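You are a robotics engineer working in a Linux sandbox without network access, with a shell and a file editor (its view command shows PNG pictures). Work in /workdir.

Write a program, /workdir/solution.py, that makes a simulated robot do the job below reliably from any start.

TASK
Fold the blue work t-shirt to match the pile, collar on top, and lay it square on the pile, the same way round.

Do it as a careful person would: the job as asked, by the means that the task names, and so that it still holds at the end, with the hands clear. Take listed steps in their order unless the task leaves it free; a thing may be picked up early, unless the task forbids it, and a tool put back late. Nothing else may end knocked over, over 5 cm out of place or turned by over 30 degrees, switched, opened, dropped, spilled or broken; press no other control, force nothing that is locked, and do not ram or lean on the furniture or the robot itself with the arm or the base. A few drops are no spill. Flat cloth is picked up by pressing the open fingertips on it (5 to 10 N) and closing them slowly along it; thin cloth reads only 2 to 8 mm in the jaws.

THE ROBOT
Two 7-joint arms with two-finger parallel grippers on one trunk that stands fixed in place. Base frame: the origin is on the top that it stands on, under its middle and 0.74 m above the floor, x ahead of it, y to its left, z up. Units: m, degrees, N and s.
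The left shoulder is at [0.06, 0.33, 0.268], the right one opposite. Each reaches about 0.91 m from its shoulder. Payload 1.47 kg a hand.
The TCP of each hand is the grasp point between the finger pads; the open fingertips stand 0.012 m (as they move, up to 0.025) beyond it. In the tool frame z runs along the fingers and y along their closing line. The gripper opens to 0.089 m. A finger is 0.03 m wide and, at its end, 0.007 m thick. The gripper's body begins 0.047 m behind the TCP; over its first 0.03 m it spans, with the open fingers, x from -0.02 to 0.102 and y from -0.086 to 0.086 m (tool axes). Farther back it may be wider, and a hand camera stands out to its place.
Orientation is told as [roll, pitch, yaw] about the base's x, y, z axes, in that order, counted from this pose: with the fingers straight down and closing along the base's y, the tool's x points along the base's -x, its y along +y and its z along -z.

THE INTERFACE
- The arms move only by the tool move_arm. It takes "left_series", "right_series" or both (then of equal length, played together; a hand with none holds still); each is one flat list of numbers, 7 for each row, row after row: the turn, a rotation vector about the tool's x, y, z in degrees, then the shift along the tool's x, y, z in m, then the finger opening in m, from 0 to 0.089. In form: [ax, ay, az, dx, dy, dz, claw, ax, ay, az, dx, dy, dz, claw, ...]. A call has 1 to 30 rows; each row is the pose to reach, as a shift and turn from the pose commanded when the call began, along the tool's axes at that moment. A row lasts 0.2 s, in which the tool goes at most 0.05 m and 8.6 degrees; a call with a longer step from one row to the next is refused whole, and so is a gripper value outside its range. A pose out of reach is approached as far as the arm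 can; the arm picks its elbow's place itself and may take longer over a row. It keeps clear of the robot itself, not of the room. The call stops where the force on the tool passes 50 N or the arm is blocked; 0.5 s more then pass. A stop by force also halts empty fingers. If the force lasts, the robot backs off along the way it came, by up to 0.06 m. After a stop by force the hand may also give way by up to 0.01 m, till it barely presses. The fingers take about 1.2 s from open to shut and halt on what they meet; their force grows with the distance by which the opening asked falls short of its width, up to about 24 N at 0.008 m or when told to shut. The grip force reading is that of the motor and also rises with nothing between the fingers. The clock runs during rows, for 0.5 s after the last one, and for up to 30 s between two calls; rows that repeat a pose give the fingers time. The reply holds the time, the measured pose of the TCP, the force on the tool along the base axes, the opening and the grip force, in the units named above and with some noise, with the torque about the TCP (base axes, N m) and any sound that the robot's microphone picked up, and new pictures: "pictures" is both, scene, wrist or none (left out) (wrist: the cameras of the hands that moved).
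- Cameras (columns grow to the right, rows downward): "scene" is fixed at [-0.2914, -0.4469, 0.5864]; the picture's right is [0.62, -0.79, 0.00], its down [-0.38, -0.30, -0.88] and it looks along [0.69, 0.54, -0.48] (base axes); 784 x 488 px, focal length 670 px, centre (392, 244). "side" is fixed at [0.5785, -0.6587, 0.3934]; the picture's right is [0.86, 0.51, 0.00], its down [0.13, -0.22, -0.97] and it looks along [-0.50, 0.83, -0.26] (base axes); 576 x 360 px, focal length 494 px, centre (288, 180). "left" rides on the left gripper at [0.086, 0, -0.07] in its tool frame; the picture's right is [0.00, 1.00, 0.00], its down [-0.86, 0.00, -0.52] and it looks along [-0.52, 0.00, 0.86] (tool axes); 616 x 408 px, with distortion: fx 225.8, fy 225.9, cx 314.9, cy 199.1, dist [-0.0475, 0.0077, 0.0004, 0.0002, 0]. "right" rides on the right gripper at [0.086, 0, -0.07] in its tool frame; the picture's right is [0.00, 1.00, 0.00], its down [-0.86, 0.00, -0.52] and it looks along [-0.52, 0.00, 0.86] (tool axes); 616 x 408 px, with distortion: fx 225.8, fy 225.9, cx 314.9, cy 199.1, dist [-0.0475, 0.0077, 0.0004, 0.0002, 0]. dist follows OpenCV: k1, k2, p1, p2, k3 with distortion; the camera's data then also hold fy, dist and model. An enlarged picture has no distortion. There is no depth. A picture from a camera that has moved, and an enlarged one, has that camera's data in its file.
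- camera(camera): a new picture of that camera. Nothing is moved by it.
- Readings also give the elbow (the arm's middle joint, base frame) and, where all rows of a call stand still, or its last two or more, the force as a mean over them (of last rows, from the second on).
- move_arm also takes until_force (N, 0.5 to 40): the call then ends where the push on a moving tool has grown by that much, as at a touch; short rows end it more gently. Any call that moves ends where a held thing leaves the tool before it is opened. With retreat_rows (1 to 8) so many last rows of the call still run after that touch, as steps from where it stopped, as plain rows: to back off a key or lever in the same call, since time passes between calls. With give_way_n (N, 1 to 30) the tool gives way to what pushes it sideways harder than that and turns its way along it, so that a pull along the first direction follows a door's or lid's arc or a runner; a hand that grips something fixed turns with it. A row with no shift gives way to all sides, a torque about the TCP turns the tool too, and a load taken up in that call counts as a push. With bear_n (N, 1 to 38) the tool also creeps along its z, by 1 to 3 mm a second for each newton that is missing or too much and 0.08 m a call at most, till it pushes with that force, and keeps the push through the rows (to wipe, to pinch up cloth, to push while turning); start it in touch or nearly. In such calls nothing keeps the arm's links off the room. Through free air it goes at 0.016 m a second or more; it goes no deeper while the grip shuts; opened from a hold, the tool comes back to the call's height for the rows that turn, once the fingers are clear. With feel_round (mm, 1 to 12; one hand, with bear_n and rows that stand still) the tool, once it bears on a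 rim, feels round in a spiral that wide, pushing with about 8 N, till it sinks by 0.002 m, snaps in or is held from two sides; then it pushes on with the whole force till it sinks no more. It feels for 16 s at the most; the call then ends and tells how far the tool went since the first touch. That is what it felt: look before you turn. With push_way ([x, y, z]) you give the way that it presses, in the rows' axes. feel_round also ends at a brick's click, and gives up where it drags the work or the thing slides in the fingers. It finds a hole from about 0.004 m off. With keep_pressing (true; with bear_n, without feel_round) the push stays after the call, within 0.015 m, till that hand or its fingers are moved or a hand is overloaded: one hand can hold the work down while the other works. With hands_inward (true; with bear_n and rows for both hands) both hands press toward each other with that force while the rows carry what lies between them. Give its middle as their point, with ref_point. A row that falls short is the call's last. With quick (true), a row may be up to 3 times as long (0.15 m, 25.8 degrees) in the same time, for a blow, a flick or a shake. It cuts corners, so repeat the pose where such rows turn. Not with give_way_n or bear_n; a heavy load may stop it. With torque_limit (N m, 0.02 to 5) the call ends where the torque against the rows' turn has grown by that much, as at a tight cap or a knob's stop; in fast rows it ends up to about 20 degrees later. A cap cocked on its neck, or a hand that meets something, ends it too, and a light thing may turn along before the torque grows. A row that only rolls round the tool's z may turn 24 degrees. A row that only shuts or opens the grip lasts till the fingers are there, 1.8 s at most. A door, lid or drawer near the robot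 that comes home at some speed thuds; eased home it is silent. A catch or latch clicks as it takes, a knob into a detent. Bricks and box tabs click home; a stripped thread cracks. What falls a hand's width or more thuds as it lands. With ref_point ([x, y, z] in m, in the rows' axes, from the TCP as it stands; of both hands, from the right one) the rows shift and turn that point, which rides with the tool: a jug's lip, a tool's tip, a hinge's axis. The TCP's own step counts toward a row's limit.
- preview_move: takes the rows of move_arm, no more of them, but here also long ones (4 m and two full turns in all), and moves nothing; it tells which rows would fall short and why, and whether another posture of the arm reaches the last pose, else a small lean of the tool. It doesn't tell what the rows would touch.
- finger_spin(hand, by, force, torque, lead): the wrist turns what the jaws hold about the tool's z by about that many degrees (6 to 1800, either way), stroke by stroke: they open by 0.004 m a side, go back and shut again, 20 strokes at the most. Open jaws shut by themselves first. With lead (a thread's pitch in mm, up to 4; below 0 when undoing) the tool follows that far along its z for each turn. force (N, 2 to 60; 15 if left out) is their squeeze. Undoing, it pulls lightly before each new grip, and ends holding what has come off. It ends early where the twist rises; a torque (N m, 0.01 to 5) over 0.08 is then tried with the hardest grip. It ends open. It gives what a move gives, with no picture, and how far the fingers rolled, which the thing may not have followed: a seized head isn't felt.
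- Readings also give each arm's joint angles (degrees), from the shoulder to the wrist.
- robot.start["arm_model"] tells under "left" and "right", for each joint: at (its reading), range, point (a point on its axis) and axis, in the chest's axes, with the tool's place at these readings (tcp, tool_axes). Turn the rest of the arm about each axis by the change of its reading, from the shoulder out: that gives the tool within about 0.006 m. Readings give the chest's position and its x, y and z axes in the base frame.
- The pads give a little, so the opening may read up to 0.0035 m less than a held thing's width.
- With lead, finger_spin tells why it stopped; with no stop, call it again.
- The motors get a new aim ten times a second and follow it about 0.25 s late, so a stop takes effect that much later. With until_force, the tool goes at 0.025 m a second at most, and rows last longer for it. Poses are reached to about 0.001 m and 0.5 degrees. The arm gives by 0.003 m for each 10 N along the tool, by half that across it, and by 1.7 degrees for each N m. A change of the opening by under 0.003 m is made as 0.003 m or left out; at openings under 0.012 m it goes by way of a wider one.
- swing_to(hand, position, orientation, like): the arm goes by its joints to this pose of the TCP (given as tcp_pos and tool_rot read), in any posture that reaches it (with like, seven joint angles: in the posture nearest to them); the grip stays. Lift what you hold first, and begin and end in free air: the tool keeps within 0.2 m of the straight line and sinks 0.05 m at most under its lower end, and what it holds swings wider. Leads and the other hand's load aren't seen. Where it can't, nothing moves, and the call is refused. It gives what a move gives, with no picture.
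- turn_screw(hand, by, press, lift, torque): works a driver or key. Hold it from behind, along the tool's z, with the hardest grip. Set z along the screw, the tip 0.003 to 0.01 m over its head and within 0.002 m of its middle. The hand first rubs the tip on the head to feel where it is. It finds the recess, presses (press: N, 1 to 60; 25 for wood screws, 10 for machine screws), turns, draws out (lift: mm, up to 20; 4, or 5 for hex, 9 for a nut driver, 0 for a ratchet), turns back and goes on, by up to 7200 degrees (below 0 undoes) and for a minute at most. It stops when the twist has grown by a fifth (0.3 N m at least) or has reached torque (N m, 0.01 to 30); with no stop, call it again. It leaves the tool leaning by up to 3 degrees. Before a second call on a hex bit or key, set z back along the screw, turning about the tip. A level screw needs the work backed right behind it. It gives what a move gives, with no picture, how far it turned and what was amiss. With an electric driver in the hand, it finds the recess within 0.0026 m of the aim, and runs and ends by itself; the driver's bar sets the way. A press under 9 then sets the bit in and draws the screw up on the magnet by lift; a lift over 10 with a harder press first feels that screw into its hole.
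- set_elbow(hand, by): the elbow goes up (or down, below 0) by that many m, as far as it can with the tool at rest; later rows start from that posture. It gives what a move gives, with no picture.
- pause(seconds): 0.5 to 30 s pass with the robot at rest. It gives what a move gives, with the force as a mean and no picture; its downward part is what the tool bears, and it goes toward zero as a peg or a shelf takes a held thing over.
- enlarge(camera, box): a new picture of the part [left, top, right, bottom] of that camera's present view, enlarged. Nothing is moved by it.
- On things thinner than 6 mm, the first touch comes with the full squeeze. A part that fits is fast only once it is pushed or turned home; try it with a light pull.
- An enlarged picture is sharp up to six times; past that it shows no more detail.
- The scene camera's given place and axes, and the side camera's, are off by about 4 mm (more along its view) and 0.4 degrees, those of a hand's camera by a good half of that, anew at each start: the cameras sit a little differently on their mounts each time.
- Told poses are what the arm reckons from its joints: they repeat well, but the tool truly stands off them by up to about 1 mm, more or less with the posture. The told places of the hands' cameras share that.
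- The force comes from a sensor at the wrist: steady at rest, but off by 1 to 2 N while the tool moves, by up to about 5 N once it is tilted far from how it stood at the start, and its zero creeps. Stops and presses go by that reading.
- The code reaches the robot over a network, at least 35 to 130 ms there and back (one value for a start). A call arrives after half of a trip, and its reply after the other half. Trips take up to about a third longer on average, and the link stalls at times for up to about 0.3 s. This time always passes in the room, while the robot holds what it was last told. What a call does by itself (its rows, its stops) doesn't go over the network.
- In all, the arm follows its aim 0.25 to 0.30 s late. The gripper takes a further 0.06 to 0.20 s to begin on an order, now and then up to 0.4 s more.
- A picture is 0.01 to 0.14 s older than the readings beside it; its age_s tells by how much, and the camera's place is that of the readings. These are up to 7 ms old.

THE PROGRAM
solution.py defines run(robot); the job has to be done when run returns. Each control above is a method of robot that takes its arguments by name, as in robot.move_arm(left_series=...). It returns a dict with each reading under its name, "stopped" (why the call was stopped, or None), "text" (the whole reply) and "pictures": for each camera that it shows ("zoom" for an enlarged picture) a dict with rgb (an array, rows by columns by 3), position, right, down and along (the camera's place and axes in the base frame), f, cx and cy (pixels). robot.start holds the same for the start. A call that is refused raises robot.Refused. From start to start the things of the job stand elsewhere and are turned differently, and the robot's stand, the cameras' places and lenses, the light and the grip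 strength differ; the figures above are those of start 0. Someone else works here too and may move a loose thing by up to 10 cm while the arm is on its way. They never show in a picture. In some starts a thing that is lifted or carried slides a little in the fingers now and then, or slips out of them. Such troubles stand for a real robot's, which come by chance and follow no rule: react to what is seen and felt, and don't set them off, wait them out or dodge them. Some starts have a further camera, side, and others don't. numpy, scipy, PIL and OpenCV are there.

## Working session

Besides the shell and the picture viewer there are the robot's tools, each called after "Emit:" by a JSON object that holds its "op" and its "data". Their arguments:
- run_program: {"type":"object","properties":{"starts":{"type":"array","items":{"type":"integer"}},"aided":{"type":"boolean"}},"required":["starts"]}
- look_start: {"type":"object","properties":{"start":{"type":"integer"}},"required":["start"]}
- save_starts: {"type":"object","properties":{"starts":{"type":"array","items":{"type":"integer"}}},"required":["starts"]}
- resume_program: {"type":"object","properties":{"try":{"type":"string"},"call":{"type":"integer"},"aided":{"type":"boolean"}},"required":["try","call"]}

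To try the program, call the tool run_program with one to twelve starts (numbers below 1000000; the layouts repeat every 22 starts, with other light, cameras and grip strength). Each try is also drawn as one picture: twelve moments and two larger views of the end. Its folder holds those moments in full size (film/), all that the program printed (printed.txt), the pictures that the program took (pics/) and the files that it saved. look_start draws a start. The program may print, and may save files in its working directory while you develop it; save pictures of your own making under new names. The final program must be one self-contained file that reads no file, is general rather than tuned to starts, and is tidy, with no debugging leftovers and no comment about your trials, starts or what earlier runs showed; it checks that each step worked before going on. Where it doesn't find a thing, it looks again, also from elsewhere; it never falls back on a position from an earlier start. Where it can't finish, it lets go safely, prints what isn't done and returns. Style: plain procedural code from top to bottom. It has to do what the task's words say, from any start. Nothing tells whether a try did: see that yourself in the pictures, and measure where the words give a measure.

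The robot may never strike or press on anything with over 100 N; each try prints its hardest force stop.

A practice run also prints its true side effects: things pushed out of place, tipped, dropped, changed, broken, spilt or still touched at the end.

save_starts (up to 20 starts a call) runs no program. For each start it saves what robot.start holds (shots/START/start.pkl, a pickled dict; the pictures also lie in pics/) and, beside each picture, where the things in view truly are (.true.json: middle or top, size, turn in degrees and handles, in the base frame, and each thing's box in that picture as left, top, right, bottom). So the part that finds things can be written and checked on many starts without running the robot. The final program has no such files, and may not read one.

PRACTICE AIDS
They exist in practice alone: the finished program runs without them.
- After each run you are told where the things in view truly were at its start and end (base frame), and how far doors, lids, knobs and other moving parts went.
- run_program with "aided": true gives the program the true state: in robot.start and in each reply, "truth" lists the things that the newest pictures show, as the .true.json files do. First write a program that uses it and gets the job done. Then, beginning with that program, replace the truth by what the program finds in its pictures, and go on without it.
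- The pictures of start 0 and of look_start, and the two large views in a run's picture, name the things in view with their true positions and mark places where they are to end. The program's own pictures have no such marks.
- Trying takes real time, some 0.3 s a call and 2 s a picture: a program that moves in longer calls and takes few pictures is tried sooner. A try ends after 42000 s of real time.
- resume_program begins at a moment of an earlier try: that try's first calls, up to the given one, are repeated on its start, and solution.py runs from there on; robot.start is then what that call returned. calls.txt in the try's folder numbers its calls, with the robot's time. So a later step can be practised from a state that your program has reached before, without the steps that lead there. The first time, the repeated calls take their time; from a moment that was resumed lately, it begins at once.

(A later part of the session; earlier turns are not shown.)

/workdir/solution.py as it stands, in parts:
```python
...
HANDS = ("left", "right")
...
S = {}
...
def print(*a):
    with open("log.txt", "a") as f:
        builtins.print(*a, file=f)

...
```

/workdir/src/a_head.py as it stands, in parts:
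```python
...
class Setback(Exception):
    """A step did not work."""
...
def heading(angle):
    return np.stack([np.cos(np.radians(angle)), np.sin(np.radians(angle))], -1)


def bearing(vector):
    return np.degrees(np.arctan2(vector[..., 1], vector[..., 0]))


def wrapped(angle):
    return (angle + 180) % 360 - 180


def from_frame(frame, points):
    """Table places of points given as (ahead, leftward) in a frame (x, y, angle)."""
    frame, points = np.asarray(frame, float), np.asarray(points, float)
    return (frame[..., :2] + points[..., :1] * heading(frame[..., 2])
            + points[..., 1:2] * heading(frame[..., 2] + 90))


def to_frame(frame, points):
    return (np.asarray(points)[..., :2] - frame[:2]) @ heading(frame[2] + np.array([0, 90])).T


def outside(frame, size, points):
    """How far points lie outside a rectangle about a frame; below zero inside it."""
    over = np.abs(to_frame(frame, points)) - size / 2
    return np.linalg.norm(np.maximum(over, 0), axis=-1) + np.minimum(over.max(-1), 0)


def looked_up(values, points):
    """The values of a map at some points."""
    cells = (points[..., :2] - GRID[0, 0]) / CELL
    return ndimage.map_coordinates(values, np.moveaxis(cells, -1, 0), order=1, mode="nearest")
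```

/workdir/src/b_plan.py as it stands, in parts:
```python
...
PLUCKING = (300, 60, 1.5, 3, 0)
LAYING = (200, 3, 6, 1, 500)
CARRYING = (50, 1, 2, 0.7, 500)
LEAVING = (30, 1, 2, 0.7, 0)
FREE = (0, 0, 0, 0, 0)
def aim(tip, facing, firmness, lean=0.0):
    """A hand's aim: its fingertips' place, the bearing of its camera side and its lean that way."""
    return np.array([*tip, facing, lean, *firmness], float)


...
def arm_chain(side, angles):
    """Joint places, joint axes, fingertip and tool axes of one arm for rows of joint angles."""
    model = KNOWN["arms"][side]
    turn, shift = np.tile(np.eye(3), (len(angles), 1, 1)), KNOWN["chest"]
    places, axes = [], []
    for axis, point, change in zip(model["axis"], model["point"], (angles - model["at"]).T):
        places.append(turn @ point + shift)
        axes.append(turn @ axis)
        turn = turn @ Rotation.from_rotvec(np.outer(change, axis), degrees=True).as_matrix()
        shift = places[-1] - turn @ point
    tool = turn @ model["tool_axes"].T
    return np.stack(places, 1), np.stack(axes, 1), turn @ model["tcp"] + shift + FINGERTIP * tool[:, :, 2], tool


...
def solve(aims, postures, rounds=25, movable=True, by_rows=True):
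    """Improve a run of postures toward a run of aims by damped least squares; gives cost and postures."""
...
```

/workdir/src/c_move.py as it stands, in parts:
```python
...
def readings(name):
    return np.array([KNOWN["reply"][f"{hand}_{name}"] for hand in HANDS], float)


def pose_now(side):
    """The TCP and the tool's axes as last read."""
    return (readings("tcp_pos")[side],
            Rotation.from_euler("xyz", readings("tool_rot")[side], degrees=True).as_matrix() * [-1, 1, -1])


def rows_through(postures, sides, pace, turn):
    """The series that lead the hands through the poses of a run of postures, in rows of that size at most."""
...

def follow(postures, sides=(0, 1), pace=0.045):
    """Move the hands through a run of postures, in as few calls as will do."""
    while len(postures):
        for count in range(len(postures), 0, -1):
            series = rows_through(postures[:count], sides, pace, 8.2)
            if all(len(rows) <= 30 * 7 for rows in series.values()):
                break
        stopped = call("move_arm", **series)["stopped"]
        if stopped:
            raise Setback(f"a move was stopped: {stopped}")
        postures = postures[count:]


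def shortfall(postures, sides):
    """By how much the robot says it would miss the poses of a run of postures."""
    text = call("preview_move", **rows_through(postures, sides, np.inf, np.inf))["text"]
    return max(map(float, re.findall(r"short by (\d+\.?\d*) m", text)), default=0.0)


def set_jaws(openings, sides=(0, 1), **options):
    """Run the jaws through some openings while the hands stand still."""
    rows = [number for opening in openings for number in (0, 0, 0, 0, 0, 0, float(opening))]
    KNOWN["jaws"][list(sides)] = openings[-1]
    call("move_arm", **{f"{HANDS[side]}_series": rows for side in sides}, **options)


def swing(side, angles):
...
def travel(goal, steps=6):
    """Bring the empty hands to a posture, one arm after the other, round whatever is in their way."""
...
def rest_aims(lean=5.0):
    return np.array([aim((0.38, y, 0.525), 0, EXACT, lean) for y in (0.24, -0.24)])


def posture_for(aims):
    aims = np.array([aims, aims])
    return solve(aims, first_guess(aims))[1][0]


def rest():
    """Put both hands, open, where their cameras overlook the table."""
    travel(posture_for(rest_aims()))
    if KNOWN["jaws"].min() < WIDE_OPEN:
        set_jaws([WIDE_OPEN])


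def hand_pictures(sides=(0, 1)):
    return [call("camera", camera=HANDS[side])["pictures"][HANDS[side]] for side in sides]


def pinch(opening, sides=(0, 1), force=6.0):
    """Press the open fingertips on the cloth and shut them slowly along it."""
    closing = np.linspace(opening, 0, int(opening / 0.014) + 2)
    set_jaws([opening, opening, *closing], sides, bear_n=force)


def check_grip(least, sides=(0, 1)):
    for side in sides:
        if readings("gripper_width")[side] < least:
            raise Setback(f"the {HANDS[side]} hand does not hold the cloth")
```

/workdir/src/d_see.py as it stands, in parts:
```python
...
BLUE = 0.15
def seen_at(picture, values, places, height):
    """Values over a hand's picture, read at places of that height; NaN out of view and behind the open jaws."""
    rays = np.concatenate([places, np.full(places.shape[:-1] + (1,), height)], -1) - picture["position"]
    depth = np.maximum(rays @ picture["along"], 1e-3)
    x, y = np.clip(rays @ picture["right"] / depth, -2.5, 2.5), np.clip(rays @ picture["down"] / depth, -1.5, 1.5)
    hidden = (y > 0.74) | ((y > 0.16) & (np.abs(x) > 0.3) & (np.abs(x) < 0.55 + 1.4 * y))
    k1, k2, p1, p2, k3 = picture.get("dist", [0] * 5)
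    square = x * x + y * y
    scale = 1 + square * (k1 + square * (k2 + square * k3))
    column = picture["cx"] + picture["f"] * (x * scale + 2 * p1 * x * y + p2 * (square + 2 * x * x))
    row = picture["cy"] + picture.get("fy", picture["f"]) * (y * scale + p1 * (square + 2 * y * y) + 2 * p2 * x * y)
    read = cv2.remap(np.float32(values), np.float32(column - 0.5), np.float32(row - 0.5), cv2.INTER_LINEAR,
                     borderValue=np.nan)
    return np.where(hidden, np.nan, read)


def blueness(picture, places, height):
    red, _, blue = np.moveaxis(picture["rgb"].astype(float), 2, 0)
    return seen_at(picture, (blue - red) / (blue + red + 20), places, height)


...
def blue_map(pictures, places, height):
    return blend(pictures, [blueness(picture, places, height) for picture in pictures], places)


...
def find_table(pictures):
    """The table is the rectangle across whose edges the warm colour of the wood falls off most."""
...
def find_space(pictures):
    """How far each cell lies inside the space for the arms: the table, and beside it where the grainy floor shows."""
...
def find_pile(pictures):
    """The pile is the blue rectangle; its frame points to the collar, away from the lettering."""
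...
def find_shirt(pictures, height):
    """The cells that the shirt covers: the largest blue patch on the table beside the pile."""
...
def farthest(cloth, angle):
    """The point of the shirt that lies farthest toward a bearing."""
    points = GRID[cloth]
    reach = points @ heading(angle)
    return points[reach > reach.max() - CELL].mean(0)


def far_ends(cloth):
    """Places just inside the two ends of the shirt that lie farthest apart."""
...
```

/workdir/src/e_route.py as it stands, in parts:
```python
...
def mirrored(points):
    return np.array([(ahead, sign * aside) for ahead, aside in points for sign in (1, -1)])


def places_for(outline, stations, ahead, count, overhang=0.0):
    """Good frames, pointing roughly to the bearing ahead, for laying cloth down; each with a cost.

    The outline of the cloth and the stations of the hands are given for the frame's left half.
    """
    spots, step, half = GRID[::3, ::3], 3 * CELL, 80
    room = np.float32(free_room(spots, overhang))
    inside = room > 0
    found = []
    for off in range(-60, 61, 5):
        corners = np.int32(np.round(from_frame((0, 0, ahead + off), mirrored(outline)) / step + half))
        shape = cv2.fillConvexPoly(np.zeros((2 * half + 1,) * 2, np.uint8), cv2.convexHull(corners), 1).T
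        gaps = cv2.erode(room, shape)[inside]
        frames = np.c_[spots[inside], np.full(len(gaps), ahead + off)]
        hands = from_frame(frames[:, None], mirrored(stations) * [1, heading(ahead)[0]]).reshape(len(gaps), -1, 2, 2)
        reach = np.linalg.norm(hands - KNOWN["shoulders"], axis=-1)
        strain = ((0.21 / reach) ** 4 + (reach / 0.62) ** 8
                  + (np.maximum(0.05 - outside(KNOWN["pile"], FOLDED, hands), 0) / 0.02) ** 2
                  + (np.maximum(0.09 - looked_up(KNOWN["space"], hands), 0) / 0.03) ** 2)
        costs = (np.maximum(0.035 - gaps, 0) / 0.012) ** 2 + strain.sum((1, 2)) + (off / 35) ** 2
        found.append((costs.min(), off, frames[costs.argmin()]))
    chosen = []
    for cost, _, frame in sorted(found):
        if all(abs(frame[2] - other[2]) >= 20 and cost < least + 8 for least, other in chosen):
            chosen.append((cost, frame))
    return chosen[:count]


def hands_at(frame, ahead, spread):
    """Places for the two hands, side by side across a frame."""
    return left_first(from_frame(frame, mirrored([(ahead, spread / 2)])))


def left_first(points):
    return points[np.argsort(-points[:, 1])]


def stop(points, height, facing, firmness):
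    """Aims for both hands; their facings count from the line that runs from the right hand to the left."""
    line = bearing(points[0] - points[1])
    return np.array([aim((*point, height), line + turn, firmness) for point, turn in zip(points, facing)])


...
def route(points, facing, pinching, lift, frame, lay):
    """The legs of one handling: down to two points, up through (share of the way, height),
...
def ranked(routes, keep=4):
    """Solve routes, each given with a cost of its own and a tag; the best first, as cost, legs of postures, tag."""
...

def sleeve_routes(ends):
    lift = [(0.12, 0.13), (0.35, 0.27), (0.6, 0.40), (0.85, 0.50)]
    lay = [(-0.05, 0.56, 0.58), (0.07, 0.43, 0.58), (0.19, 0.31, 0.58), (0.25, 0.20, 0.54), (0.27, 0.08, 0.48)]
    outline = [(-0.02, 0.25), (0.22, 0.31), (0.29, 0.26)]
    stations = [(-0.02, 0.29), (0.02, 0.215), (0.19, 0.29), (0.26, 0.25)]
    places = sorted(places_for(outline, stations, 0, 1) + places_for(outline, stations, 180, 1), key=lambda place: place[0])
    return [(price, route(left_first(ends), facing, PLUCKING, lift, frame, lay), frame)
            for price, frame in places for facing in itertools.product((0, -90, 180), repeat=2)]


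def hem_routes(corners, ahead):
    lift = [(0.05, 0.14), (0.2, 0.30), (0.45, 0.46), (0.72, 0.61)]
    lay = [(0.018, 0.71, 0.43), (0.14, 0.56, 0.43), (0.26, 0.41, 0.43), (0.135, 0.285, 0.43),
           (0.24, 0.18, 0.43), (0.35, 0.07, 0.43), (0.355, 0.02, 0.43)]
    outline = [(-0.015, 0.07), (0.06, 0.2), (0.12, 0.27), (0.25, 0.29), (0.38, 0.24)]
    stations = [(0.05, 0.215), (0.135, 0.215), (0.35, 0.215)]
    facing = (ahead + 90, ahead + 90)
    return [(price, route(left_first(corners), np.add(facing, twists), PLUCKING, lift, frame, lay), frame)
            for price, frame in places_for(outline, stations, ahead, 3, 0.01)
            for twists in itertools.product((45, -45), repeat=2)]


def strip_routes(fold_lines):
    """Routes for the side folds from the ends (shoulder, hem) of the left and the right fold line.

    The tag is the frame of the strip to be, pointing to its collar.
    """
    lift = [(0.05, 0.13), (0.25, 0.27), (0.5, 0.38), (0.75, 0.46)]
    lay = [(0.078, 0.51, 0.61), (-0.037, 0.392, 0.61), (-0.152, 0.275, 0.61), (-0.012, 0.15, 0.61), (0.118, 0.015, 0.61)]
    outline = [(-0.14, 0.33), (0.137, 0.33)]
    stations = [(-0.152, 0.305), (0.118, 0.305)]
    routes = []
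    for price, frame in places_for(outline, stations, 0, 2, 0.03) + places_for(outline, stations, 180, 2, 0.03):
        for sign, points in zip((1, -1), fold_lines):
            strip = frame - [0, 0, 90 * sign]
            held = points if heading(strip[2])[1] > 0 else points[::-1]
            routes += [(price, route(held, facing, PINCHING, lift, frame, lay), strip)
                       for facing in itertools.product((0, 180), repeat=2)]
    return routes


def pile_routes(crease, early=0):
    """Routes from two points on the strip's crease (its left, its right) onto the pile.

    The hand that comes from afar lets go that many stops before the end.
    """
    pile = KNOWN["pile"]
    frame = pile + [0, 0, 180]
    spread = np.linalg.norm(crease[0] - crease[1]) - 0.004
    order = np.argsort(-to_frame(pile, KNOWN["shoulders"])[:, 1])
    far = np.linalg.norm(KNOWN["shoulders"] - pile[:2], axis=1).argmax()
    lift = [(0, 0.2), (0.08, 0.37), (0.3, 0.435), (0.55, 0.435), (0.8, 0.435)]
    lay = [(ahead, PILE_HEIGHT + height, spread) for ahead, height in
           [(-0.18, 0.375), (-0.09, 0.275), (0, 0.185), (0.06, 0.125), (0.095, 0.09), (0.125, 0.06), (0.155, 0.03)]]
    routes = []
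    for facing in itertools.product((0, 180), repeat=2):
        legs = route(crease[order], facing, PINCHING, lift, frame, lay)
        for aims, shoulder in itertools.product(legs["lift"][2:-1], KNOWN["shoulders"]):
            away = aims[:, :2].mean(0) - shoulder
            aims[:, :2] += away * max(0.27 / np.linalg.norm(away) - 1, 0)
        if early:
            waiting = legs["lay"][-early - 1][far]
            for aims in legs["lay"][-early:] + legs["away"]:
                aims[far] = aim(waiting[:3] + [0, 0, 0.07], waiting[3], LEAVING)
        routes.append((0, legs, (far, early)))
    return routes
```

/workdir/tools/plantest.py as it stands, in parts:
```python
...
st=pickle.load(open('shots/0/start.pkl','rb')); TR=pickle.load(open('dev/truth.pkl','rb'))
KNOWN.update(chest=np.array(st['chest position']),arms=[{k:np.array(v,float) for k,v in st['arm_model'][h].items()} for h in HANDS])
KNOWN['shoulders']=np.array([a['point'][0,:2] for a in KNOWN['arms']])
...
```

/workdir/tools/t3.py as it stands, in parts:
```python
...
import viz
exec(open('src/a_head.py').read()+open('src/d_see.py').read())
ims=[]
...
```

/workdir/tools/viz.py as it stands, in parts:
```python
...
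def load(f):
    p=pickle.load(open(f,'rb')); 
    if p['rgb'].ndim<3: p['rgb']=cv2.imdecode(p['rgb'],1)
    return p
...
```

View /workdir/view/a.jpg

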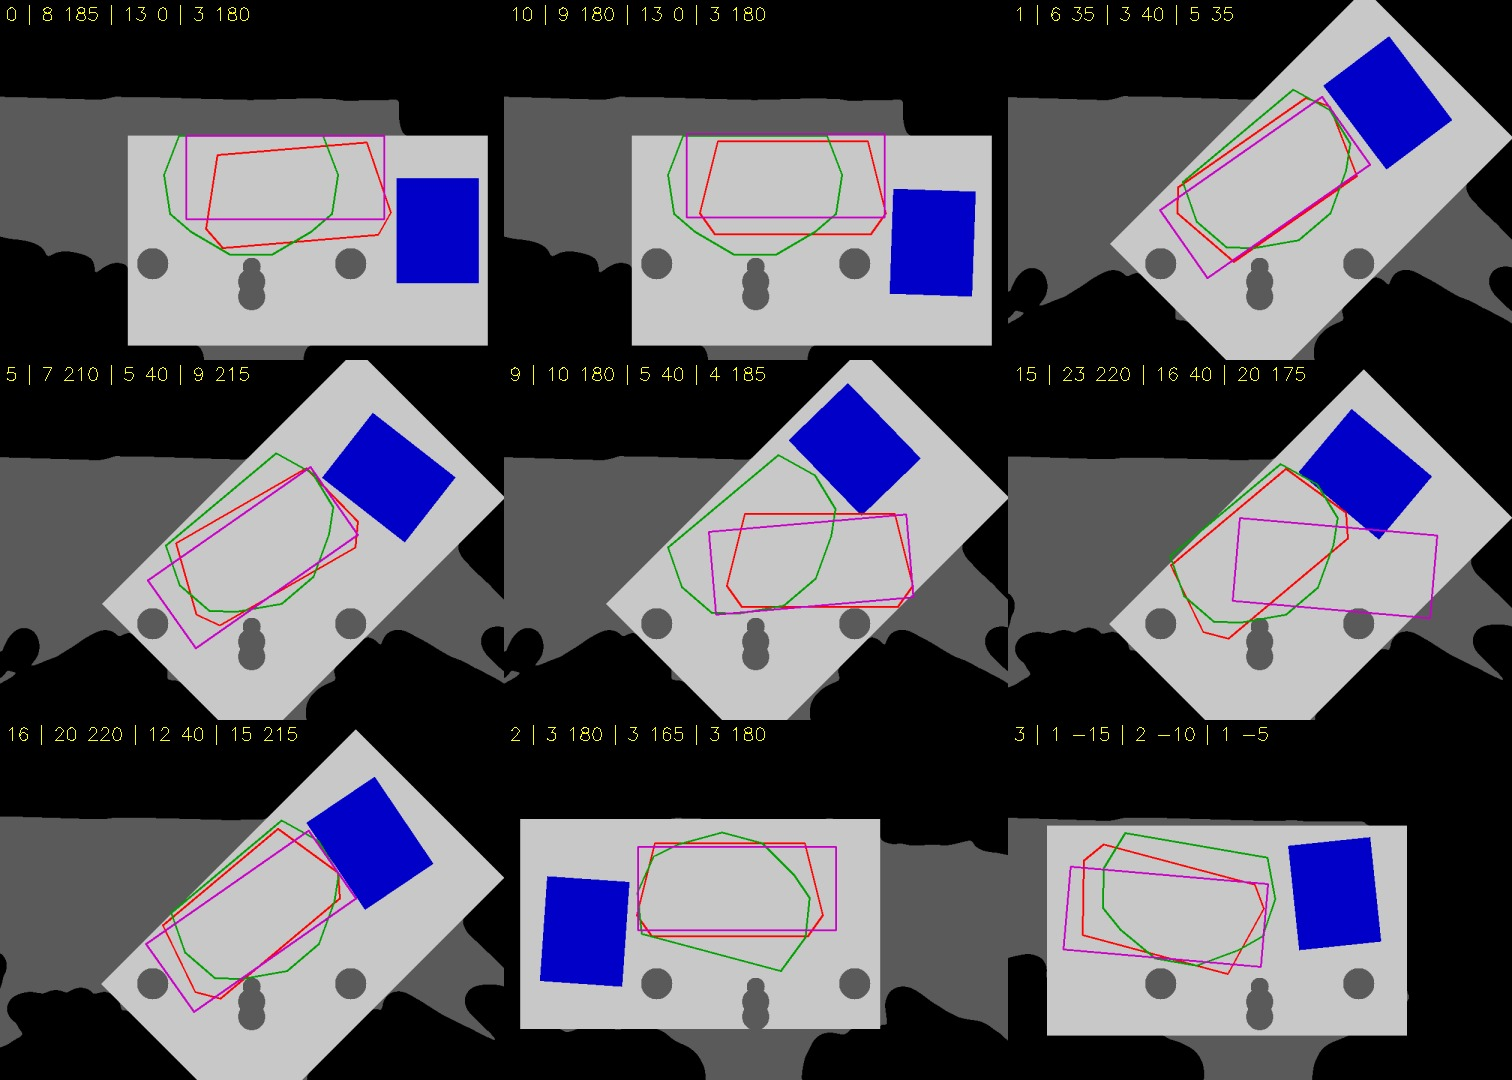

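```bash
cd /workdir && python3 - <<'E'
s=open('src/e_route.py').read()
s=s.replace("outline = [(-0.14, 0.33), (0.137, 0.33)]","outline = [(-0.16, 0.2), (-0.14, 0.325), (0.14, 0.325), (0.16, 0.2)]")
a=s.index('def sleeve_routes'); b=s.index('def hem_routes')
s=s[:a]+'''def sleeve_route(ends, facing, frame, spread):
    lift = [(0.12, 0.13), (0.35, 0.27), (0.6, 0.40), (0.85, 0.50)]
    lay = [(-0.05, 0.56, spread), (0.07, 0.43, spread), (0.19, 0.31, spread - 0.01),
           (0.25, 0.20, min(spread, 0.56)), (0.27, 0.08, min(spread, 0.48))]
    return route(ends, facing, PLUCKING, lift, frame, lay)


def sleeve_routes(ends):
    """Routes for laying the hem open; the tag is the hands' facing and the frame that points from hem to collar."""
    outline = [(-0.02, 0.25), (0.22, 0.3), (0.28, 0.25)]
    stations = [(-0.04, 0.3), (0.02, 0.215), (0.19, 0.3), (0.26, 0.25)]
    return [(price, sleeve_route(ends, facing, frame, np.linalg.norm(ends[0] - ends[1])), (facing, frame))
            for price, frame in places_for(outline, stations, 0, 1) + places_for(outline, stations, 180, 1)
            for facing in itertools.product((0, -90, 180), repeat=2)]


'''+s[b:]
open('src/e_route.py','w').write(s)
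s=open('src/c_move.py').read()
s=s.replace("def follow(postures, sides=(0, 1), pace=0.045):","def follow(postures, sides=(0, 1), pace=0.04):")
open('src/c_move.py','w').write(s)
s=open('src/d_see.py').read()
s+='''def hem_corners(cloth, angle):
    """The corners of a hem that lies toward a bearing: the one to the left of that way, then the other."""
    return np.array([farthest(cloth, angle + 32), farthest(cloth, angle - 32)])


def edge_along(cloth, start, angle):
    """Where the shirt ends, going from a place on it toward a bearing."""
    ray = start + np.arange(0, 0.5, 0.001)[:, None] * heading(angle)
    return ray[np.argmax(looked_up(cloth * 1.0, ray) < 0.5)]


def find_print(pictures, area, height):
    """The frame of the chest print within an area: the middle of its lettering, pointing to the yellow emblem."""
    tint = blue_map(pictures, GRID[area], height)
    places, pale = GRID[area][tint < 0.72 * np.median(tint)], tint[tint < 0.72 * np.median(tint)]
    if len(places) < 200 or pale.min() > -0.05:
        return None
    emblem = np.median(places[pale < pale.min() / 2], 0)
    letters = places[np.linalg.norm(places - emblem, axis=1) > 0.045]
    counts = [(np.sum(np.abs((letters - emblem) @ heading(angle) + 0.058) < 0.014), angle) for angle in range(360)]
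    letters = letters[np.abs((letters - emblem) @ heading(max(counts)[1]) + 0.058) < 0.02]
    if len(letters) < 100:
        return None
    across = np.linalg.svd(letters - letters.mean(0), full_matrices=False)[2][1]
    frame = np.array([*letters.mean(0), bearing(across * np.sign(across @ (emblem - letters.mean(0))))])
    frame[:2] = from_frame(frame, (0, np.percentile(to_frame(frame, letters)[:, 1], [2, 98]).mean()))
    return frame


'''
open('src/d_see.py','w').write(s)
E
cat > src/f_steps.py <<'E'
# ---------------------------------------------------------------- the steps

def survey():
    """Find the table, the space for the arms and the pile."""
    for side, angles in zip((1, 0), posture_for(rest_aims())[::-1]):
        swing(side, angles)
    pictures = hand_pictures()
    follow(posture_for(rest_aims(32))[None])
    pictures += hand_pictures()
    KNOWN["table"], contrast = find_table(pictures)
    KNOWN["space"] = find_space(pictures)
    KNOWN["pile"], filled = find_pile(pictures)
    if contrast < 0.1 or filled < 0.82:
        raise Setback("the table or the pile is not to be seen")


def view_of_pile():
    """A picture from straight above the pile."""
    way = KNOWN["pile"][:2] - KNOWN["shoulders"]
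    side = np.linalg.norm(way, axis=1).argmin()
    aims = rest_aims()
    facing = bearing(way[side])
    aims[side] = aim((*KNOWN["pile"][:2] - 0.06 * heading(facing), 0.47), facing, LOOKING, 15)
    aims[1 - side, 5:] = LEAVING
    travel(posture_for(aims))
    return hand_pictures([side])


def measure_pile():
    """Take the pile's place and turn anew, from the print on its top shirt."""
    lettering = find_print(view_of_pile(), outside(KNOWN["pile"], FOLDED, GRID) < -0.03, PILE_HEIGHT)
    if lettering is None:
        raise Setback("the pile is not where it was")
    KNOWN["pile"] = np.array([*from_frame(lettering, (0.07, 0)), lettering[2]])


def approach(plans, cloth):
    """Hover over the cloth for the best plan that the robot finds in reach; gives its legs and tag."""
    misses = []
    for _, legs, tag in plans:
        travel(legs["hover"][0])
        misses.append(shortfall(np.concatenate(list(legs.values())[1:]), (0, 1)))
        if misses[-1] < 0.008:
            break
    else:
        if min(misses) > 0.04:
            raise Setback("the arms do not reach")
        _, legs, tag = plans[np.argmin(misses)]
        travel(legs["hover"][0])
    for side, picture in enumerate(hand_pictures()):
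        near = np.linalg.norm(GRID - arm_chain(side, legs["down"][:, side])[2][-1, :2], axis=-1) < 0.08
        tint = blueness(picture, GRID[near], 0.008)
        if np.mean(((tint > BLUE) != cloth[near])[np.isfinite(tint)]) > 0.25:
            raise Setback("the shirt has been moved")
    return legs, tag


def take(legs, opening, least):
    KNOWN["jaws"][:] = opening
    follow(legs["down"], pace=0.02)
    pinch(opening)
    check_grip(least)
    follow(legs["lift"])
    check_grip(least)


def let_go(legs):
    set_jaws([0.035])
    follow(legs["away"])
    rest()


def open_hem():
    """Hang the shirt from its two ends, draw it taut and lay it down; gives the bearing of its hem."""
    cloth = find_shirt(hand_pictures(), 0.012)
    ends = left_first(far_ends(cloth))
    legs, (facing, frame) = approach(ranked(sleeve_routes(ends)), cloth)
    take(legs, 0.045, 0.0015)
    wide = np.array([stop(hands_at(frame, -0.05, spread), 0.56, facing, LAYING) for spread in (0.6, 0.65)])
    run = solve(wide, np.array([readings("joint angles")] * 2), movable=[[False], [True]])[1]
    call("move_arm", **rows_through(run[1:], (0, 1), 0.01, 8), until_force=4)
    tips = [place + FINGERTIP * axes[:, 2] for place, axes in map(pose_now, (0, 1))]
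    aims = sleeve_route(ends, facing, frame, np.linalg.norm(tips[0] - tips[1]) - 0.015)
    run = solve(np.concatenate([aims["lift"][-1:], aims["lay"], aims["away"]]),
                np.concatenate([[readings("joint angles")], legs["lay"], legs["away"]]),
                movable=np.arange(len(legs["lay"]) + 2)[:, None] > 0)[1]
    follow(run[1:-1])
    let_go({"away": run[-1:]})
    return frame[2] + 180


def lay_flat(hem, ahead):
    """Hang the shirt from its hem and lay it down, collar first; gives the hem's bearing and whether the front is up."""
    cloth = find_shirt(hand_pictures(), 0.004)
    corners = hem_corners(cloth, hem)
    if not 0.36 < np.linalg.norm(corners[0] - corners[1]) < SHIRT_WIDTH + 0.04:
        raise Setback("the hem does not lie open")
    hem = bearing(corners[0] - corners[1]) - 90
    points = corners - 0.032 * heading(hem + np.array([45, -45]))
    legs, frame = approach(ranked(hem_routes(points, ahead)), cloth)
    take(legs, 0.04, 0.0015)
    call("pause", seconds=0.5)
    follow(legs["lay"][:2])
    chest = np.linalg.norm(GRID - from_frame(frame, (0.18, 0)), axis=-1) < 0.08
    front_up = any(np.sum(blueness(picture, GRID[chest], 0.005) < -0.15) > 15 for picture in hand_pictures())
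    follow(legs["lay"][2:3])
    follow(legs["lay"][3:])
    let_go(legs)
    return frame[2], front_up


def crease_of(strip, behind):
    return from_frame(strip, mirrored([(-behind, 0.078)]))


def fold_sides(hem):
    """Fold both sides of the flat shirt under it."""
    cloth = find_shirt(hand_pictures(), 0.004)
    corners = hem_corners(cloth, hem)
    collar = bearing(corners[0] - corners[1]) + 90
    neck = np.array([farthest(cloth, collar + 12), farthest(cloth, collar - 12)])
    width = np.linalg.norm(corners[0] - corners[1])
    if (abs(width - SHIRT_WIDTH) > 0.06 or not 0.11 < np.linalg.norm(neck[0] - neck[1]) < 0.19
            or abs(wrapped(bearing(neck[0] - neck[1]) - 90 - collar)) > 15):
        raise Setback("the shirt does not lie flat")
    top = (*neck.mean(0), bearing(neck[0] - neck[1]) - 90)
    bottom = (*corners.mean(0), collar)
    lines = [np.array([edge_along(cloth, from_frame(top, (-0.1, aside)), top[2]) - 0.021 * heading(top[2]),
                       edge_along(cloth, from_frame(bottom, (0.06, aside)), collar + 180) + 0.021 * heading(collar)])
             for aside in (0.135, -0.135)]
    routes = strip_routes(lines)
    onward = {strip: ranked(pile_routes(crease_of(strip, 0.03), 2), 1)[0][0] for strip in {tuple(tag) for _, _, tag in routes}}
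    legs, _ = approach(ranked([(price + onward[tuple(tag)], legs, tag) for price, legs, tag in routes]), cloth)
    take(legs, 0.04, 0.0015)
    call("pause", seconds=0.5)
    follow(legs["lay"][:2])
    follow(legs["lay"][2:3])
    follow(legs["lay"][3:])
    let_go(legs)


def lay_on_pile():
    """Halve the strip by lifting it at its crease, and lay it on the pile."""
    measure_pile()
    rest()
    pictures = hand_pictures()
    cloth = find_shirt(pictures, 0.008)
    lettering = find_print(pictures, ndimage.distance_transform_edt(cloth) * CELL > 0.02, 0.012)
    if lettering is None:
        raise Setback("the front of the folded shirt is not on top")
    sides = np.array([[edge_along(cloth, from_frame(lettering, (ahead, 0)), lettering[2] + turn) for turn in (90, -90)]
                      for ahead in np.linspace(-0.3, 0.14, 12)])
    slope, aside = np.polyfit(*to_frame(lettering, sides.mean(1)).T, 1)
    strip = np.array([*from_frame(lettering, (0, aside)), lettering[2] + np.degrees(slope)])
    crease = crease_of(strip, 0.112)
    legs, (far, early) = approach(ranked([each for early in range(4) for each in pile_routes(crease, early)]), cloth)
    take(legs, 0.07, 0.005)
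    call("pause", seconds=0.5)
    follow(legs["lay"][:len(legs["lay"]) - early])
    if early:
        set_jaws([0.035], [far])
        follow(legs["lay"][-early:][:1], [far])
        follow(legs["lay"][-early:])
    let_go(legs)


def begin(robot):
    chest = np.array(robot.start["chest position"])
    arms = [{name: np.array(value, float) for name, value in robot.start["arm_model"][hand].items()} for hand in HANDS]
    KNOWN.update(robot=robot, reply=robot.start, chest=chest, arms=arms, jaws=np.full(2, WIDE_OPEN),
                 shoulders=np.array([(chest + arm["point"][0])[:2] for arm in arms]),
                 space=np.ones(GRID.shape[:2]), pile=np.array([9.0, 9.0, 0.0]))


def run(robot):
    begin(robot)
    survey()
    measure_pile()
    rest()
    hem = open_hem()
    hem, front_up = lay_flat(hem, 0 if heading(KNOWN["pile"][2])[0] < 0 else 180)
    fold_sides(hem)
    lay_on_pile()
    view_of_pile()
E
sed -i 's/^LEAVING = /LOOKING = (30, 10, 1, 10, 0)\nLEAVING = /' src/b_plan.py
sed -i 's/routes.append((0, legs, (far, early)))/routes.append((8 * early, legs, (far, early)))/' src/e_route.py
cat > dev/log.py <<'E'


# ================= development wrapper
import builtins, pickle, time, traceback
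DEV = {"n": 0, "calls": 0, "step": ""}
np.set_printoptions(linewidth=200, suppress=True, precision=3)

def log(*a):
    with open("log.txt", "a") as f:
        builtins.print("[%d %.0f]" % (DEV["calls"], KNOWN["reply"]["time"]), *a, file=f)

def keep(p, name, truth=None):
    DEV["n"] += 1
    q = dict(p); q["truth"] = truth; q["rgb"] = cv2.imencode(".png", p["rgb"])[1]
    q["known"] = {k: KNOWN.get(k) for k in ("table", "pile")}
    pickle.dump(q, open("s%03d_%s_%s.pkl" % (DEV["n"], DEV["step"], name), "wb"))

_call = call
def call(control, **a):
    try:
        r = _call(control, **a)
    except Exception as e:
        DEV["calls"] += 1
        log("REFUSED", control, a.get("hand"), np.round(a.get("like", 0)), str(e)[:300]); raise
    DEV["calls"] += 1
    if r.get("stopped"): log("STOPPED", control, r["stopped"])
    for k in r:
        if "reach" in k or "short" in k: log("  !!", control, k, str(r[k])[:400])
        if "sound" in k and r[k]: log("  sound", r[k])
    if control in ("camera", "enlarge"):
        for k, p in r["pictures"].items():
            keep(p, DEV.get("tag", "") + k + ("T" if p["position"][2] > 0.53 and k in HANDS and KNOWN["jaws"].min() > .08 else ""), r.get("truth"))
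    return r

def snap(tag):
    DEV["tag"] = tag + "_"
    for c in DEV["cams"]: call("camera", camera=c)
    DEV["tag"] = ""

def wrap(name, before=None, after=None):
    f = globals()[name]
    def g(*a, **k):
        if before: before(*a, **k)
        t = time.process_time(); r = f(*a, **k); DEV["dt"] = time.process_time() - t
        if after: after(r, *a, **k)
        return r
    g.__name__ = name; g.__doc__ = f.__doc__
    globals()[name] = g

def _tips(): return np.array([p + FINGERTIP * R[:, 2] for p, R in map(pose_now, (0, 1))])

def _followed(r, postures, sides=(0, 1), **k):
    want = np.array([arm_chain(i, postures[-1:, i])[2][0] for i in (0, 1)])
    log(" at", *_tips(), "err", np.linalg.norm(_tips() - want, axis=1), "dq", np.abs(readings("joint angles") - postures[-1]).max(1).round(), "w", readings("gripper_width") * 1000, "F", np.linalg.norm(readings("ft_force"), axis=1).round())
    if KNOWN["jaws"].min() < 0.01: snap("z%02d" % (100 * _tips()[0, 2]))
wrap("follow", after=_followed)
wrap("pinch", after=lambda r, *a, **k: log(" pinched", *_tips(), readings("gripper_width") * 1000))
wrap("ranked", after=lambda r, routes, keep=4: keep > 1 and log(" plans", len(routes), "%.1fs" % DEV["dt"], [round(p[0]) for p in r], r[0][2]))
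for _n in ("find_table", "find_pile", "find_print", "far_ends", "hem_corners", "shortfall"):
    wrap(_n, after=lambda r, *a, _n=_n, **k: log(" ", _n, str(r).replace("\n", "")))

def _enter(n):
    def f(*a, **k):
        DEV["step"] = n
        log("==", n, a, "wall %d" % (time.time() - DEV["t0"]))
        pickle.dump(({k: v for k, v in KNOWN.items() if k not in ("robot", "reply", "space")}, np.float16(KNOWN["space"]), a), open("known_%d.pk" % DEV["calls"], "wb"))
    return f
for _n in [n for n in ("survey", "open_hem", "lay_flat", "fold_sides", "lay_on_pile", "square_up", "recover") if n in globals()]:
    wrap(_n, _enter(_n), lambda r, *a, _n=_n, **k: log("   ->", _n, r))

_run = run
def run(robot):
    DEV["t0"] = time.time()
    DEV["cams"] = [c for c in ("scene", "side") if c in robot.start["pictures"]] or ["scene"]
    KNOWN["reply"] = robot.start
    try:
        globals().get("experiment", _run)(robot)
    except Exception:
        log(traceback.format_exc())
    log("END wall %d" % (time.time() - DEV["t0"]))
E
cat > dev/x_dry.py <<'E'

def experiment(robot):
    begin(robot); survey(); measure_pile()
    side = HANDS[np.linalg.norm(KNOWN["pile"][:2] - KNOWN["shoulders"], axis=1).argmin()]
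    call("enlarge", camera=side, box=[135, 0, 495, 240])
    rest()
    def tryit(plans):
        for c, legs, tag in plans[:2]:
            try:
                travel(legs["hover"][0])
                log(" hover dq", np.abs(readings("joint angles") - legs["hover"][0]).max(1))
                if shortfall(np.concatenate(list(legs.values())[1:]), (0, 1)) < .008: break
            except robot.Refused: pass
        return legs, tag
    cloth = find_shirt(hand_pictures(), 0.012); ends = left_first(far_ends(cloth))
    _, (_, f1) = tryit(ranked(sleeve_routes(ends))); rest()
    _, f2 = tryit(ranked(hem_routes(hands_at(f1, .02, .435), 0 if heading(KNOWN["pile"][2])[0] < 0 else 180))); rest()
    routes = strip_routes([from_frame(f2, [(.06, k * .135), (.36, k * .135)]) for k in (-1, 1)])
    onward = {strip: ranked(pile_routes(crease_of(strip, 0.03), 2), 1)[0][0] for strip in {tuple(tag) for _, _, tag in routes}}
    _, f3 = tryit(ranked([(price + onward[tuple(tag)], legs, tag) for price, legs, tag in routes])); rest()
    legs, tag = tryit(ranked([each for early in range(4) for each in pile_routes(crease_of(f3, .03), early)]))
    follow(legs["lift"]); snap("far"); follow(legs["lay"][:2]); snap("mid"); follow(legs["lay"][2:]); snap("end"); follow(legs["away"]); rest()
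E
cat > tools/build.sh <<'E'
cd /workdir; cat src/*.py > /tmp/main.py
if [ "$1" = final ]; then cp /tmp/main.py solution.py; else cat /tmp/main.py dev/log.py $@ > solution.py; fi
python3 -m pyflakes solution.py 2>/dev/null; python3 -c "import solution" && wc -l /tmp/main.py; rm -rf __pycache__
E
cat > tools/fake.py <<'E'
# kinematic stand-in for the robot: checks that the program runs through
import sys,os,pickle; sys.path[:0]=['/workdir','/workdir/tools']
os.environ['OPENBLAS_NUM_THREADS']='1'
import viz, numpy as np, solution as S
from scipy.spatial.transform import Rotation
s=int(sys.argv[1]); os.makedirs('/tmp/fake',exist_ok=True); os.chdir('/tmp/fake'); os.system('rm -f *')
class R:
    class Refused(Exception): pass
    start=pickle.load(open(f'/workdir/shots/{s}/start.pkl','rb')); r=dict(start)
    def swing_to(o,hand,position,orientation,like):
        o.r.update({hand+'_tcp_pos':position,hand+'_tool_rot':orientation,hand+'_joint angles':like}); return dict(o.r)
    def move_arm(o,**a):
        for i,h in enumerate(S.HANDS):
            if h+'_series' in a:
                rows=np.reshape(a[h+'_series'],(-1,7)); assert len(rows)<=30
                assert np.linalg.norm(np.diff(np.r_[[[0,0,0]],rows[:,3:6]],axis=0),axis=1).max()<.05
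                p,A=S.pose_now(i); o.r[h+'_tcp_pos']=p+A@rows[-1,3:6]
                o.r[h+'_tool_rot']=Rotation.from_matrix(A@Rotation.from_rotvec(rows[-1,:3],degrees=True).as_matrix()*[-1,1,-1]).as_euler('xyz',degrees=True)
                o.r[h+'_gripper_width']=max(rows[-1,6],.007)
        return dict(o.r)
    def camera(o,camera,box=None): return {'pictures':{camera:viz.load(f'/workdir/runs/005_start{s}/top_{camera}.pkl') if camera in S.HANDS else o.start['pictures'][camera]}}
    enlarge=camera
    def pause(o,seconds): return dict(o.r)
    def preview_move(o,**a): return {'text':'every row is in reach'}
S.run(R()); print(open('log.txt').read())
E
bash tools/build.sh dev/x_dry.py && time python3 tools/fake.py 3
```

```text
852 /tmp/main.pybash:  3754 Killed                     python3 tools/fake.py 3

real	0m12.919s
user	0m7.966s
sys	0m4.985s
```

```bash
cd /workdir && python3 - <<'E'
s=open('src/d_see.py').read()
a=s.index('    read = cv2.remap'); b=s.index('    return np.where(hidden')
s=s[:a]+'    read = ndimage.map_coordinates(values, [row - 0.5, column - 0.5], order=1, cval=np.nan)\n'+s[b:]
open('src/d_see.py','w').write(s)
E
wc -l src/*; bash tools/build.sh dev/x_dry.py && time python3 tools/fake.py 3
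```

```text
   78 src/a_head.py
  149 src/b_plan.py
  122 src/c_move.py
  149 src/d_see.py
  169 src/e_route.py
  184 src/f_steps.py
  851 total
851 /tmp/main.py
[0 0] == survey () wall 0
[5 0]  at [0.38  0.24  0.525] [ 0.38  -0.24   0.525] err [0. 0.] dq [31. 31.] w [89. 89.] F [0. 0.]
[7 0]   find_table (array([ 0.239,  0.109, 90.5  ]), np.float64(0.6063192317360325))
[7 0]   find_pile (array([   0.369,   -0.245, -174.5  ]), np.float32(0.91999763))
[7 0]    -> survey None
[10 0]   find_print [   0.436   -0.243 -175.338]
[15 0]   far_ends [[0.266 0.611] [0.293 0.048]]
[15 0]  plans 18 5.2s [6, 6, 7, 7] ((180, 0), array([  0.178,   0.344, -15.   ]))
[17 0]  hover dq [0. 0.]
[18 0]   shortfall 0.0
[20 0]  plans 12 5.3s [14, 15, 18, 27] [  0.148   0.278 -10.   ]
[22 0]  hover dq [0. 0.]
[23 0]   shortfall 0.0
[25 0]  plans 32 9.4s [44, 44, 45, 45] [ 0.304  0.29  85.   ]
[29 0]  hover dq [0. 0.]
[30 0]   shortfall 0.0
[34 0]  plans 16 6.1s [15, 23, 31, 39] (np.int64(0), 0)
[36 0]  hover dq [0. 0.]
[37 0]   shortfall 0.0
[38 0]  at [ 0.18  -0.187  0.435] [ 0.193 -0.339  0.435] err [0. 0.] dq [151. 167.] w [89. 89.] F [0. 0.]
[41 0]  at [ 0.36  -0.173  0.245] [ 0.372 -0.324  0.245] err [0. 0.] dq [144. 171.] w [89. 89.] F [0. 0.]
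[44 0]  at [ 0.514 -0.16   0.09 ] [ 0.527 -0.312  0.09 ] err [0. 0.] dq [134. 185.] w [89. 89.] F [0. 0.]
[47 0]  at [ 0.514 -0.16   0.189] [ 0.528 -0.311  0.189] err [0. 0.] dq [134. 186.] w [89. 89.] F [0. 0.]
[49 0] END wall 65

real	1m6.356s
user	1m6.070s
sys	0m0.590s
```

Emit:
{"op": "run_program", "data": {"starts": [0,6,10,2,7,17,3,8,5,9,15,16], "aided": true}}

```text
start 0: the program ran to its end; ended at 156 s after 56 calls; force stops 0; side effects: none; picture: runs/015_start0/film.png
truly, at the start (base frame, m): blue work t-shirt middle [0.246, -0.046, 0.019], its own corners (two of the hem, then the upper outer ends) [[0.33, -0.265, 0.002], [0.164, 0.165, 0.001], [0.09, 0.211, 0.021], [0.361, -0.33, 0.013]], the middle of its top edge [0.156, -0.067, 0.015], 30% lying open
truly, at the end (base frame, m): blue work t-shirt middle [0.246, -0.046, 0.019], its own corners (two of the hem, then the upper outer ends) [[0.33, -0.265, 0.002], [0.164, 0.165, 0.001], [0.09, 0.211, 0.021], [0.361, -0.33, 0.013]], the middle of its top edge [0.156, -0.067, 0.015], 30% lying open

start 6: the program ran to its end; ended at 131 s after 36 calls; force stops 0; side effects: none; picture: runs/015_start6/film.png
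truly, at the start (base frame, m): blue work t-shirt middle [0.207, -0.007, 0.019], its own corners (two of the hem, then the upper outer ends) [[0.198, -0.244, 0.002], [0.221, 0.219, 0.001], [0.162, 0.295, 0.017], [0.202, -0.311, 0.015]], the middle of its top edge [0.122, 0.013, 0.03], 30% lying open
truly, at the end (base frame, m): blue work t-shirt middle [0.207, -0.007, 0.019], its own corners (two of the hem, then the upper outer ends) [[0.198, -0.244, 0.002], [0.221, 0.219, 0.001], [0.162, 0.295, 0.017], [0.202, -0.311, 0.015]], the middle of its top edge [0.122, 0.013, 0.03], 30% lying open; folded work t-shirt middle [0.192, -0.576, 0.049], turned 84.0 degrees; folded work t-shirt middle [0.183, -0.565, 0.029], turned 85.0 degrees

start 10: the program ran to its end; ended at 153 s after 52 calls; force stops 0; side effects: none; picture: runs/015_start10/film.png
truly, at the start (base frame, m): blue work t-shirt middle [0.273, -0.003, 0.02], its own corners (two of the hem, then the upper outer ends) [[0.187, -0.225, 0.002], [0.351, 0.211, 0.002], [0.321, 0.3, 0.016], [0.175, -0.293, 0.017]], the middle of its top edge [0.24, 0.03, 0.058], 28% lying open
truly, at the end (base frame, m): blue work t-shirt middle [0.273, -0.003, 0.02], its own corners (two of the hem, then the upper outer ends) [[0.187, -0.225, 0.002], [0.351, 0.211, 0.002], [0.321, 0.3, 0.016], [0.175, -0.293, 0.017]], the middle of its top edge [0.24, 0.03, 0.058], 28% lying open; folded work t-shirt middle [0.142, -0.569, 0.049], turned 91.0 degrees; folded work t-shirt middle [0.133, -0.566, 0.029], turned 92.0 degrees; folded work t-shirt middle [0.126, -0.569, 0.009], turned 89.0 degrees

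start 2: the program ran to its end; ended at 135 s after 47 calls; force stops 0; side effects: none; picture: runs/015_start2/film.png
truly, at the start (base frame, m): blue work t-shirt middle [0.234, -0.007, 0.019], its own corners (two of the hem, then the upper outer ends) [[0.213, 0.228, 0.002], [0.253, -0.237, 0.002], [0.309, -0.301, 0.017], [0.197, 0.288, 0.016]], the middle of its top edge [0.345, -0.014, 0.011], 30% lying open; folded work t-shirt middle [0.225, 0.575, 0.049], turned -95.0 degrees; folded work t-shirt middle [0.234, 0.564, 0.029], turned -94.0 degrees
truly, at the end (base frame, m): blue work t-shirt middle [0.234, -0.007, 0.019], its own corners (two of the hem, then the upper outer ends) [[0.213, 0.228, 0.002], [0.253, -0.237, 0.002], [0.309, -0.301, 0.017], [0.197, 0.288, 0.016]], the middle of its top edge [0.345, -0.014, 0.011], 30% lying open; folded work t-shirt middle [0.225, 0.575, 0.049], turned -95.0 degrees; folded work t-shirt middle [0.234, 0.564, 0.029], turned -94.0 degrees; folded work t-shirt middle [0.24, 0.566, 0.009], turned -97.0 degrees

start 7: the program ran to its end; ended at 164 s after 58 calls; force stops 0; side effects: none; picture: runs/015_start7/film.png
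truly, at the start (base frame, m): blue work t-shirt middle [0.222, 0.047, 0.019], its own corners (two of the hem, then the upper outer ends) [[0.221, 0.281, 0.002], [0.236, -0.181, 0.002], [0.296, -0.239, 0.013], [0.207, 0.347, 0.017]], the middle of its top edge [0.305, 0.033, 0.038], 30% lying open
truly, at the end (base frame, m): blue work t-shirt middle [0.222, 0.047, 0.019], its own corners (two of the hem, then the upper outer ends) [[0.221, 0.281, 0.002], [0.236, -0.181, 0.002], [0.296, -0.239, 0.013], [0.207, 0.347, 0.017]], the middle of its top edge [0.305, 0.033, 0.038], 30% lying open

start 17: the program ran to its end; ended at 140 s after 50 calls; force stops 0; side effects: none; picture: runs/015_start17/film.png
truly, at the start (base frame, m): blue work t-shirt middle [0.206, 0.053, 0.02], its own corners (two of the hem, then the upper outer ends) [[0.295, 0.269, 0.002], [0.121, -0.157, 0.001], [0.153, -0.241, 0.017], [0.324, 0.34, 0.012]], the middle of its top edge [0.229, 0.014, 0.047], 29% lying open; folded work t-shirt middle [0.251, 0.57, 0.049], turned -85.0 degrees; folded work t-shirt middle [0.26, 0.572, 0.029], turned -84.0 degrees; folded work t-shirt middle [0.265, 0.576, 0.009], turned -87.0 degrees
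truly, at the end (base frame, m): blue work t-shirt middle [0.206, 0.053, 0.02], its own corners (two of the hem, then the upper outer ends) [[0.295, 0.269, 0.002], [0.121, -0.157, 0.001], [0.153, -0.241, 0.017], [0.324, 0.34, 0.012]], the middle of its top edge [0.229, 0.014, 0.047], 29% lying open; folded work t-shirt middle [0.251, 0.57, 0.049], turned -85.0 degrees; folded work t-shirt middle [0.26, 0.572, 0.029], turned -84.0 degrees; folded work t-shirt middle [0.265, 0.576, 0.009], turned -87.0 degrees

start 3: the program ran to its end; ended at 20 s after 9 calls; force stops 0; side effects: none; picture: runs/015_start3/film.png
truly, at the start (base frame, m): blue work t-shirt middle [0.293, 0.327, 0.019], its own corners (two of the hem, then the upper outer ends) [[0.279, 0.09, 0.002], [0.301, 0.55, 0.002], [0.243, 0.627, 0.018], [0.28, 0.023, 0.012]], the middle of its top edge [0.209, 0.361, 0.034], 30% lying open; folded work t-shirt middle [0.362, -0.247, 0.049], turned 95.0 degrees; folded work t-shirt middle [0.353, -0.249, 0.029], turned 96.0 degrees; folded work t-shirt middle [0.347, -0.253, 0.009], turned 93.0 degrees
truly, at the end (base frame, m): blue work t-shirt middle [0.293, 0.327, 0.019], its own corners (two of the hem, then the upper outer ends) [[0.279, 0.09, 0.002], [0.301, 0.55, 0.002], [0.243, 0.627, 0.018], [0.28, 0.023, 0.012]], the middle of its top edge [0.209, 0.361, 0.034], 30% lying open; folded work t-shirt middle [0.362, -0.247, 0.049], turned 95.0 degrees

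start 8: the program ran to its end; ended at 24 s after 12 calls; force stops 0; side effects: none; picture: runs/015_start8/film.png
truly, at the start (base frame, m): blue work t-shirt middle [0.283, 0.324, 0.018], its own corners (two of the hem, then the upper outer ends) [[0.195, 0.105, 0.002], [0.36, 0.537, 0.002], [0.333, 0.622, 0.02], [0.182, 0.035, 0.015]], the middle of its top edge [0.196, 0.368, 0.018], 31% lying open; folded work t-shirt middle [0.351, -0.26, 0.049], turned 98.0 degrees; folded work t-shirt middle [0.342, -0.261, 0.029], turned 99.0 degrees
truly, at the end (base frame, m): blue work t-shirt middle [0.283, 0.324, 0.018], its own corners (two of the hem, then the upper outer ends) [[0.195, 0.105, 0.002], [0.36, 0.537, 0.002], [0.333, 0.622, 0.02], [0.182, 0.035, 0.015]], the middle of its top edge [0.196, 0.368, 0.018], 31% lying open; folded work t-shirt middle [0.351, -0.26, 0.049], turned 98.0 degrees

start 5: the program ran to its end; ended at 155 s after 59 calls; force stops 0; side effects: none; picture: runs/015_start5/film.png
truly, at the start (base frame, m): blue work t-shirt middle [0.28, 0.023, 0.019], its own corners (two of the hem, then the upper outer ends) [[0.471, -0.121, 0.002], [0.089, 0.144, 0.002], [0.005, 0.136, 0.01], [0.536, -0.15, 0.01]], the middle of its top edge [0.206, -0.06, 0.002], 31% lying open; folded work t-shirt middle [0.547, -0.457, 0.049], turned 142.0 degrees; folded work t-shirt middle [0.542, -0.464, 0.029], turned 143.0 degrees; folded work t-shirt middle [0.544, -0.473, 0.009], turned 141.0 degrees
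truly, at the end (base frame, m): blue work t-shirt middle [0.28, 0.023, 0.019], its own corners (two of the hem, then the upper outer ends) [[0.471, -0.121, 0.002], [0.089, 0.144, 0.002], [0.005, 0.136, 0.01], [0.536, -0.15, 0.01]], the middle of its top edge [0.206, -0.06, 0.002], 31% lying open

start 9: the program ran to its end; ended at 120 s after 43 calls; force stops 0; side effects: none; picture: runs/015_start9/film.png
truly, at the start (base frame, m): blue work t-shirt middle [0.245, -0.028, 0.02], its own corners (two of the hem, then the upper outer ends) [[0.379, -0.221, 0.002], [0.113, 0.156, 0.002], [0.023, 0.175, 0.022], [0.424, -0.281, 0.011]], the middle of its top edge [0.22, -0.032, 0.048], 29% lying open; folded work t-shirt middle [0.641, -0.33, 0.049], turned 134.0 degrees; folded work t-shirt middle [0.631, -0.333, 0.029], turned 135.0 degrees
truly, at the end (base frame, m): blue work t-shirt middle [0.245, -0.028, 0.02], its own corners (two of the hem, then the upper outer ends) [[0.379, -0.221, 0.002], [0.113, 0.156, 0.002], [0.023, 0.175, 0.022], [0.424, -0.281, 0.011]], the middle of its top edge [0.22, -0.032, 0.048], 29% lying open

start 15: the program ran to its end; ended at 148 s after 57 calls; force stops 0; side effects: none; picture: runs/015_start15/film.png
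truly, at the start (base frame, m): blue work t-shirt middle [0.209, 0.049, 0.02], its own corners (two of the hem, then the upper outer ends) [[0.403, -0.088, 0.002], [0.021, 0.173, 0.002], [-0.078, 0.17, 0.024], [0.463, -0.129, 0.013]], the middle of its top edge [0.186, 0.021, 0.041], 29% lying open; folded work t-shirt middle [0.558, -0.352, 0.049], turned 140.0 degrees; folded work t-shirt middle [0.553, -0.36, 0.029], turned 141.0 degrees; folded work t-shirt middle [0.551, -0.366, 0.009], turned 138.0 degrees
truly, at the end (base frame, m): blue work t-shirt middle [0.209, 0.049, 0.02], its own corners (two of the hem, then the upper outer ends) [[0.403, -0.088, 0.002], [0.021, 0.173, 0.002], [-0.078, 0.17, 0.024], [0.463, -0.129, 0.013]], the middle of its top edge [0.186, 0.021, 0.041], 29% lying open

start 16: the program ran to its end; ended at 152 s after 61 calls; force stops 0; side effects: none; picture: runs/015_start16/film.png
truly, at the start (base frame, m): blue work t-shirt middle [0.152, -0.049, 0.02], its own corners (two of the hem, then the upper outer ends) [[0.238, -0.27, 0.002], [0.073, 0.162, 0.002], [-0.023, 0.212, 0.017], [0.254, -0.346, 0.016]], the middle of its top edge [0.134, -0.036, 0.041], 28% lying open; folded work t-shirt middle [0.528, -0.394, 0.049], turned 124.0 degrees; folded work t-shirt middle [0.514, -0.39, 0.029], turned 125.0 degrees; folded work t-shirt middle [0.516, -0.4, 0.009], turned 123.0 degrees
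truly, at the end (base frame, m): blue work t-shirt middle [0.152, -0.049, 0.02], its own corners (two of the hem, then the upper outer ends) [[0.238, -0.27, 0.002], [0.073, 0.162, 0.002], [-0.023, 0.212, 0.017], [0.254, -0.346, 0.016]], the middle of its top edge [0.134, -0.036, 0.041], 28% lying open
```

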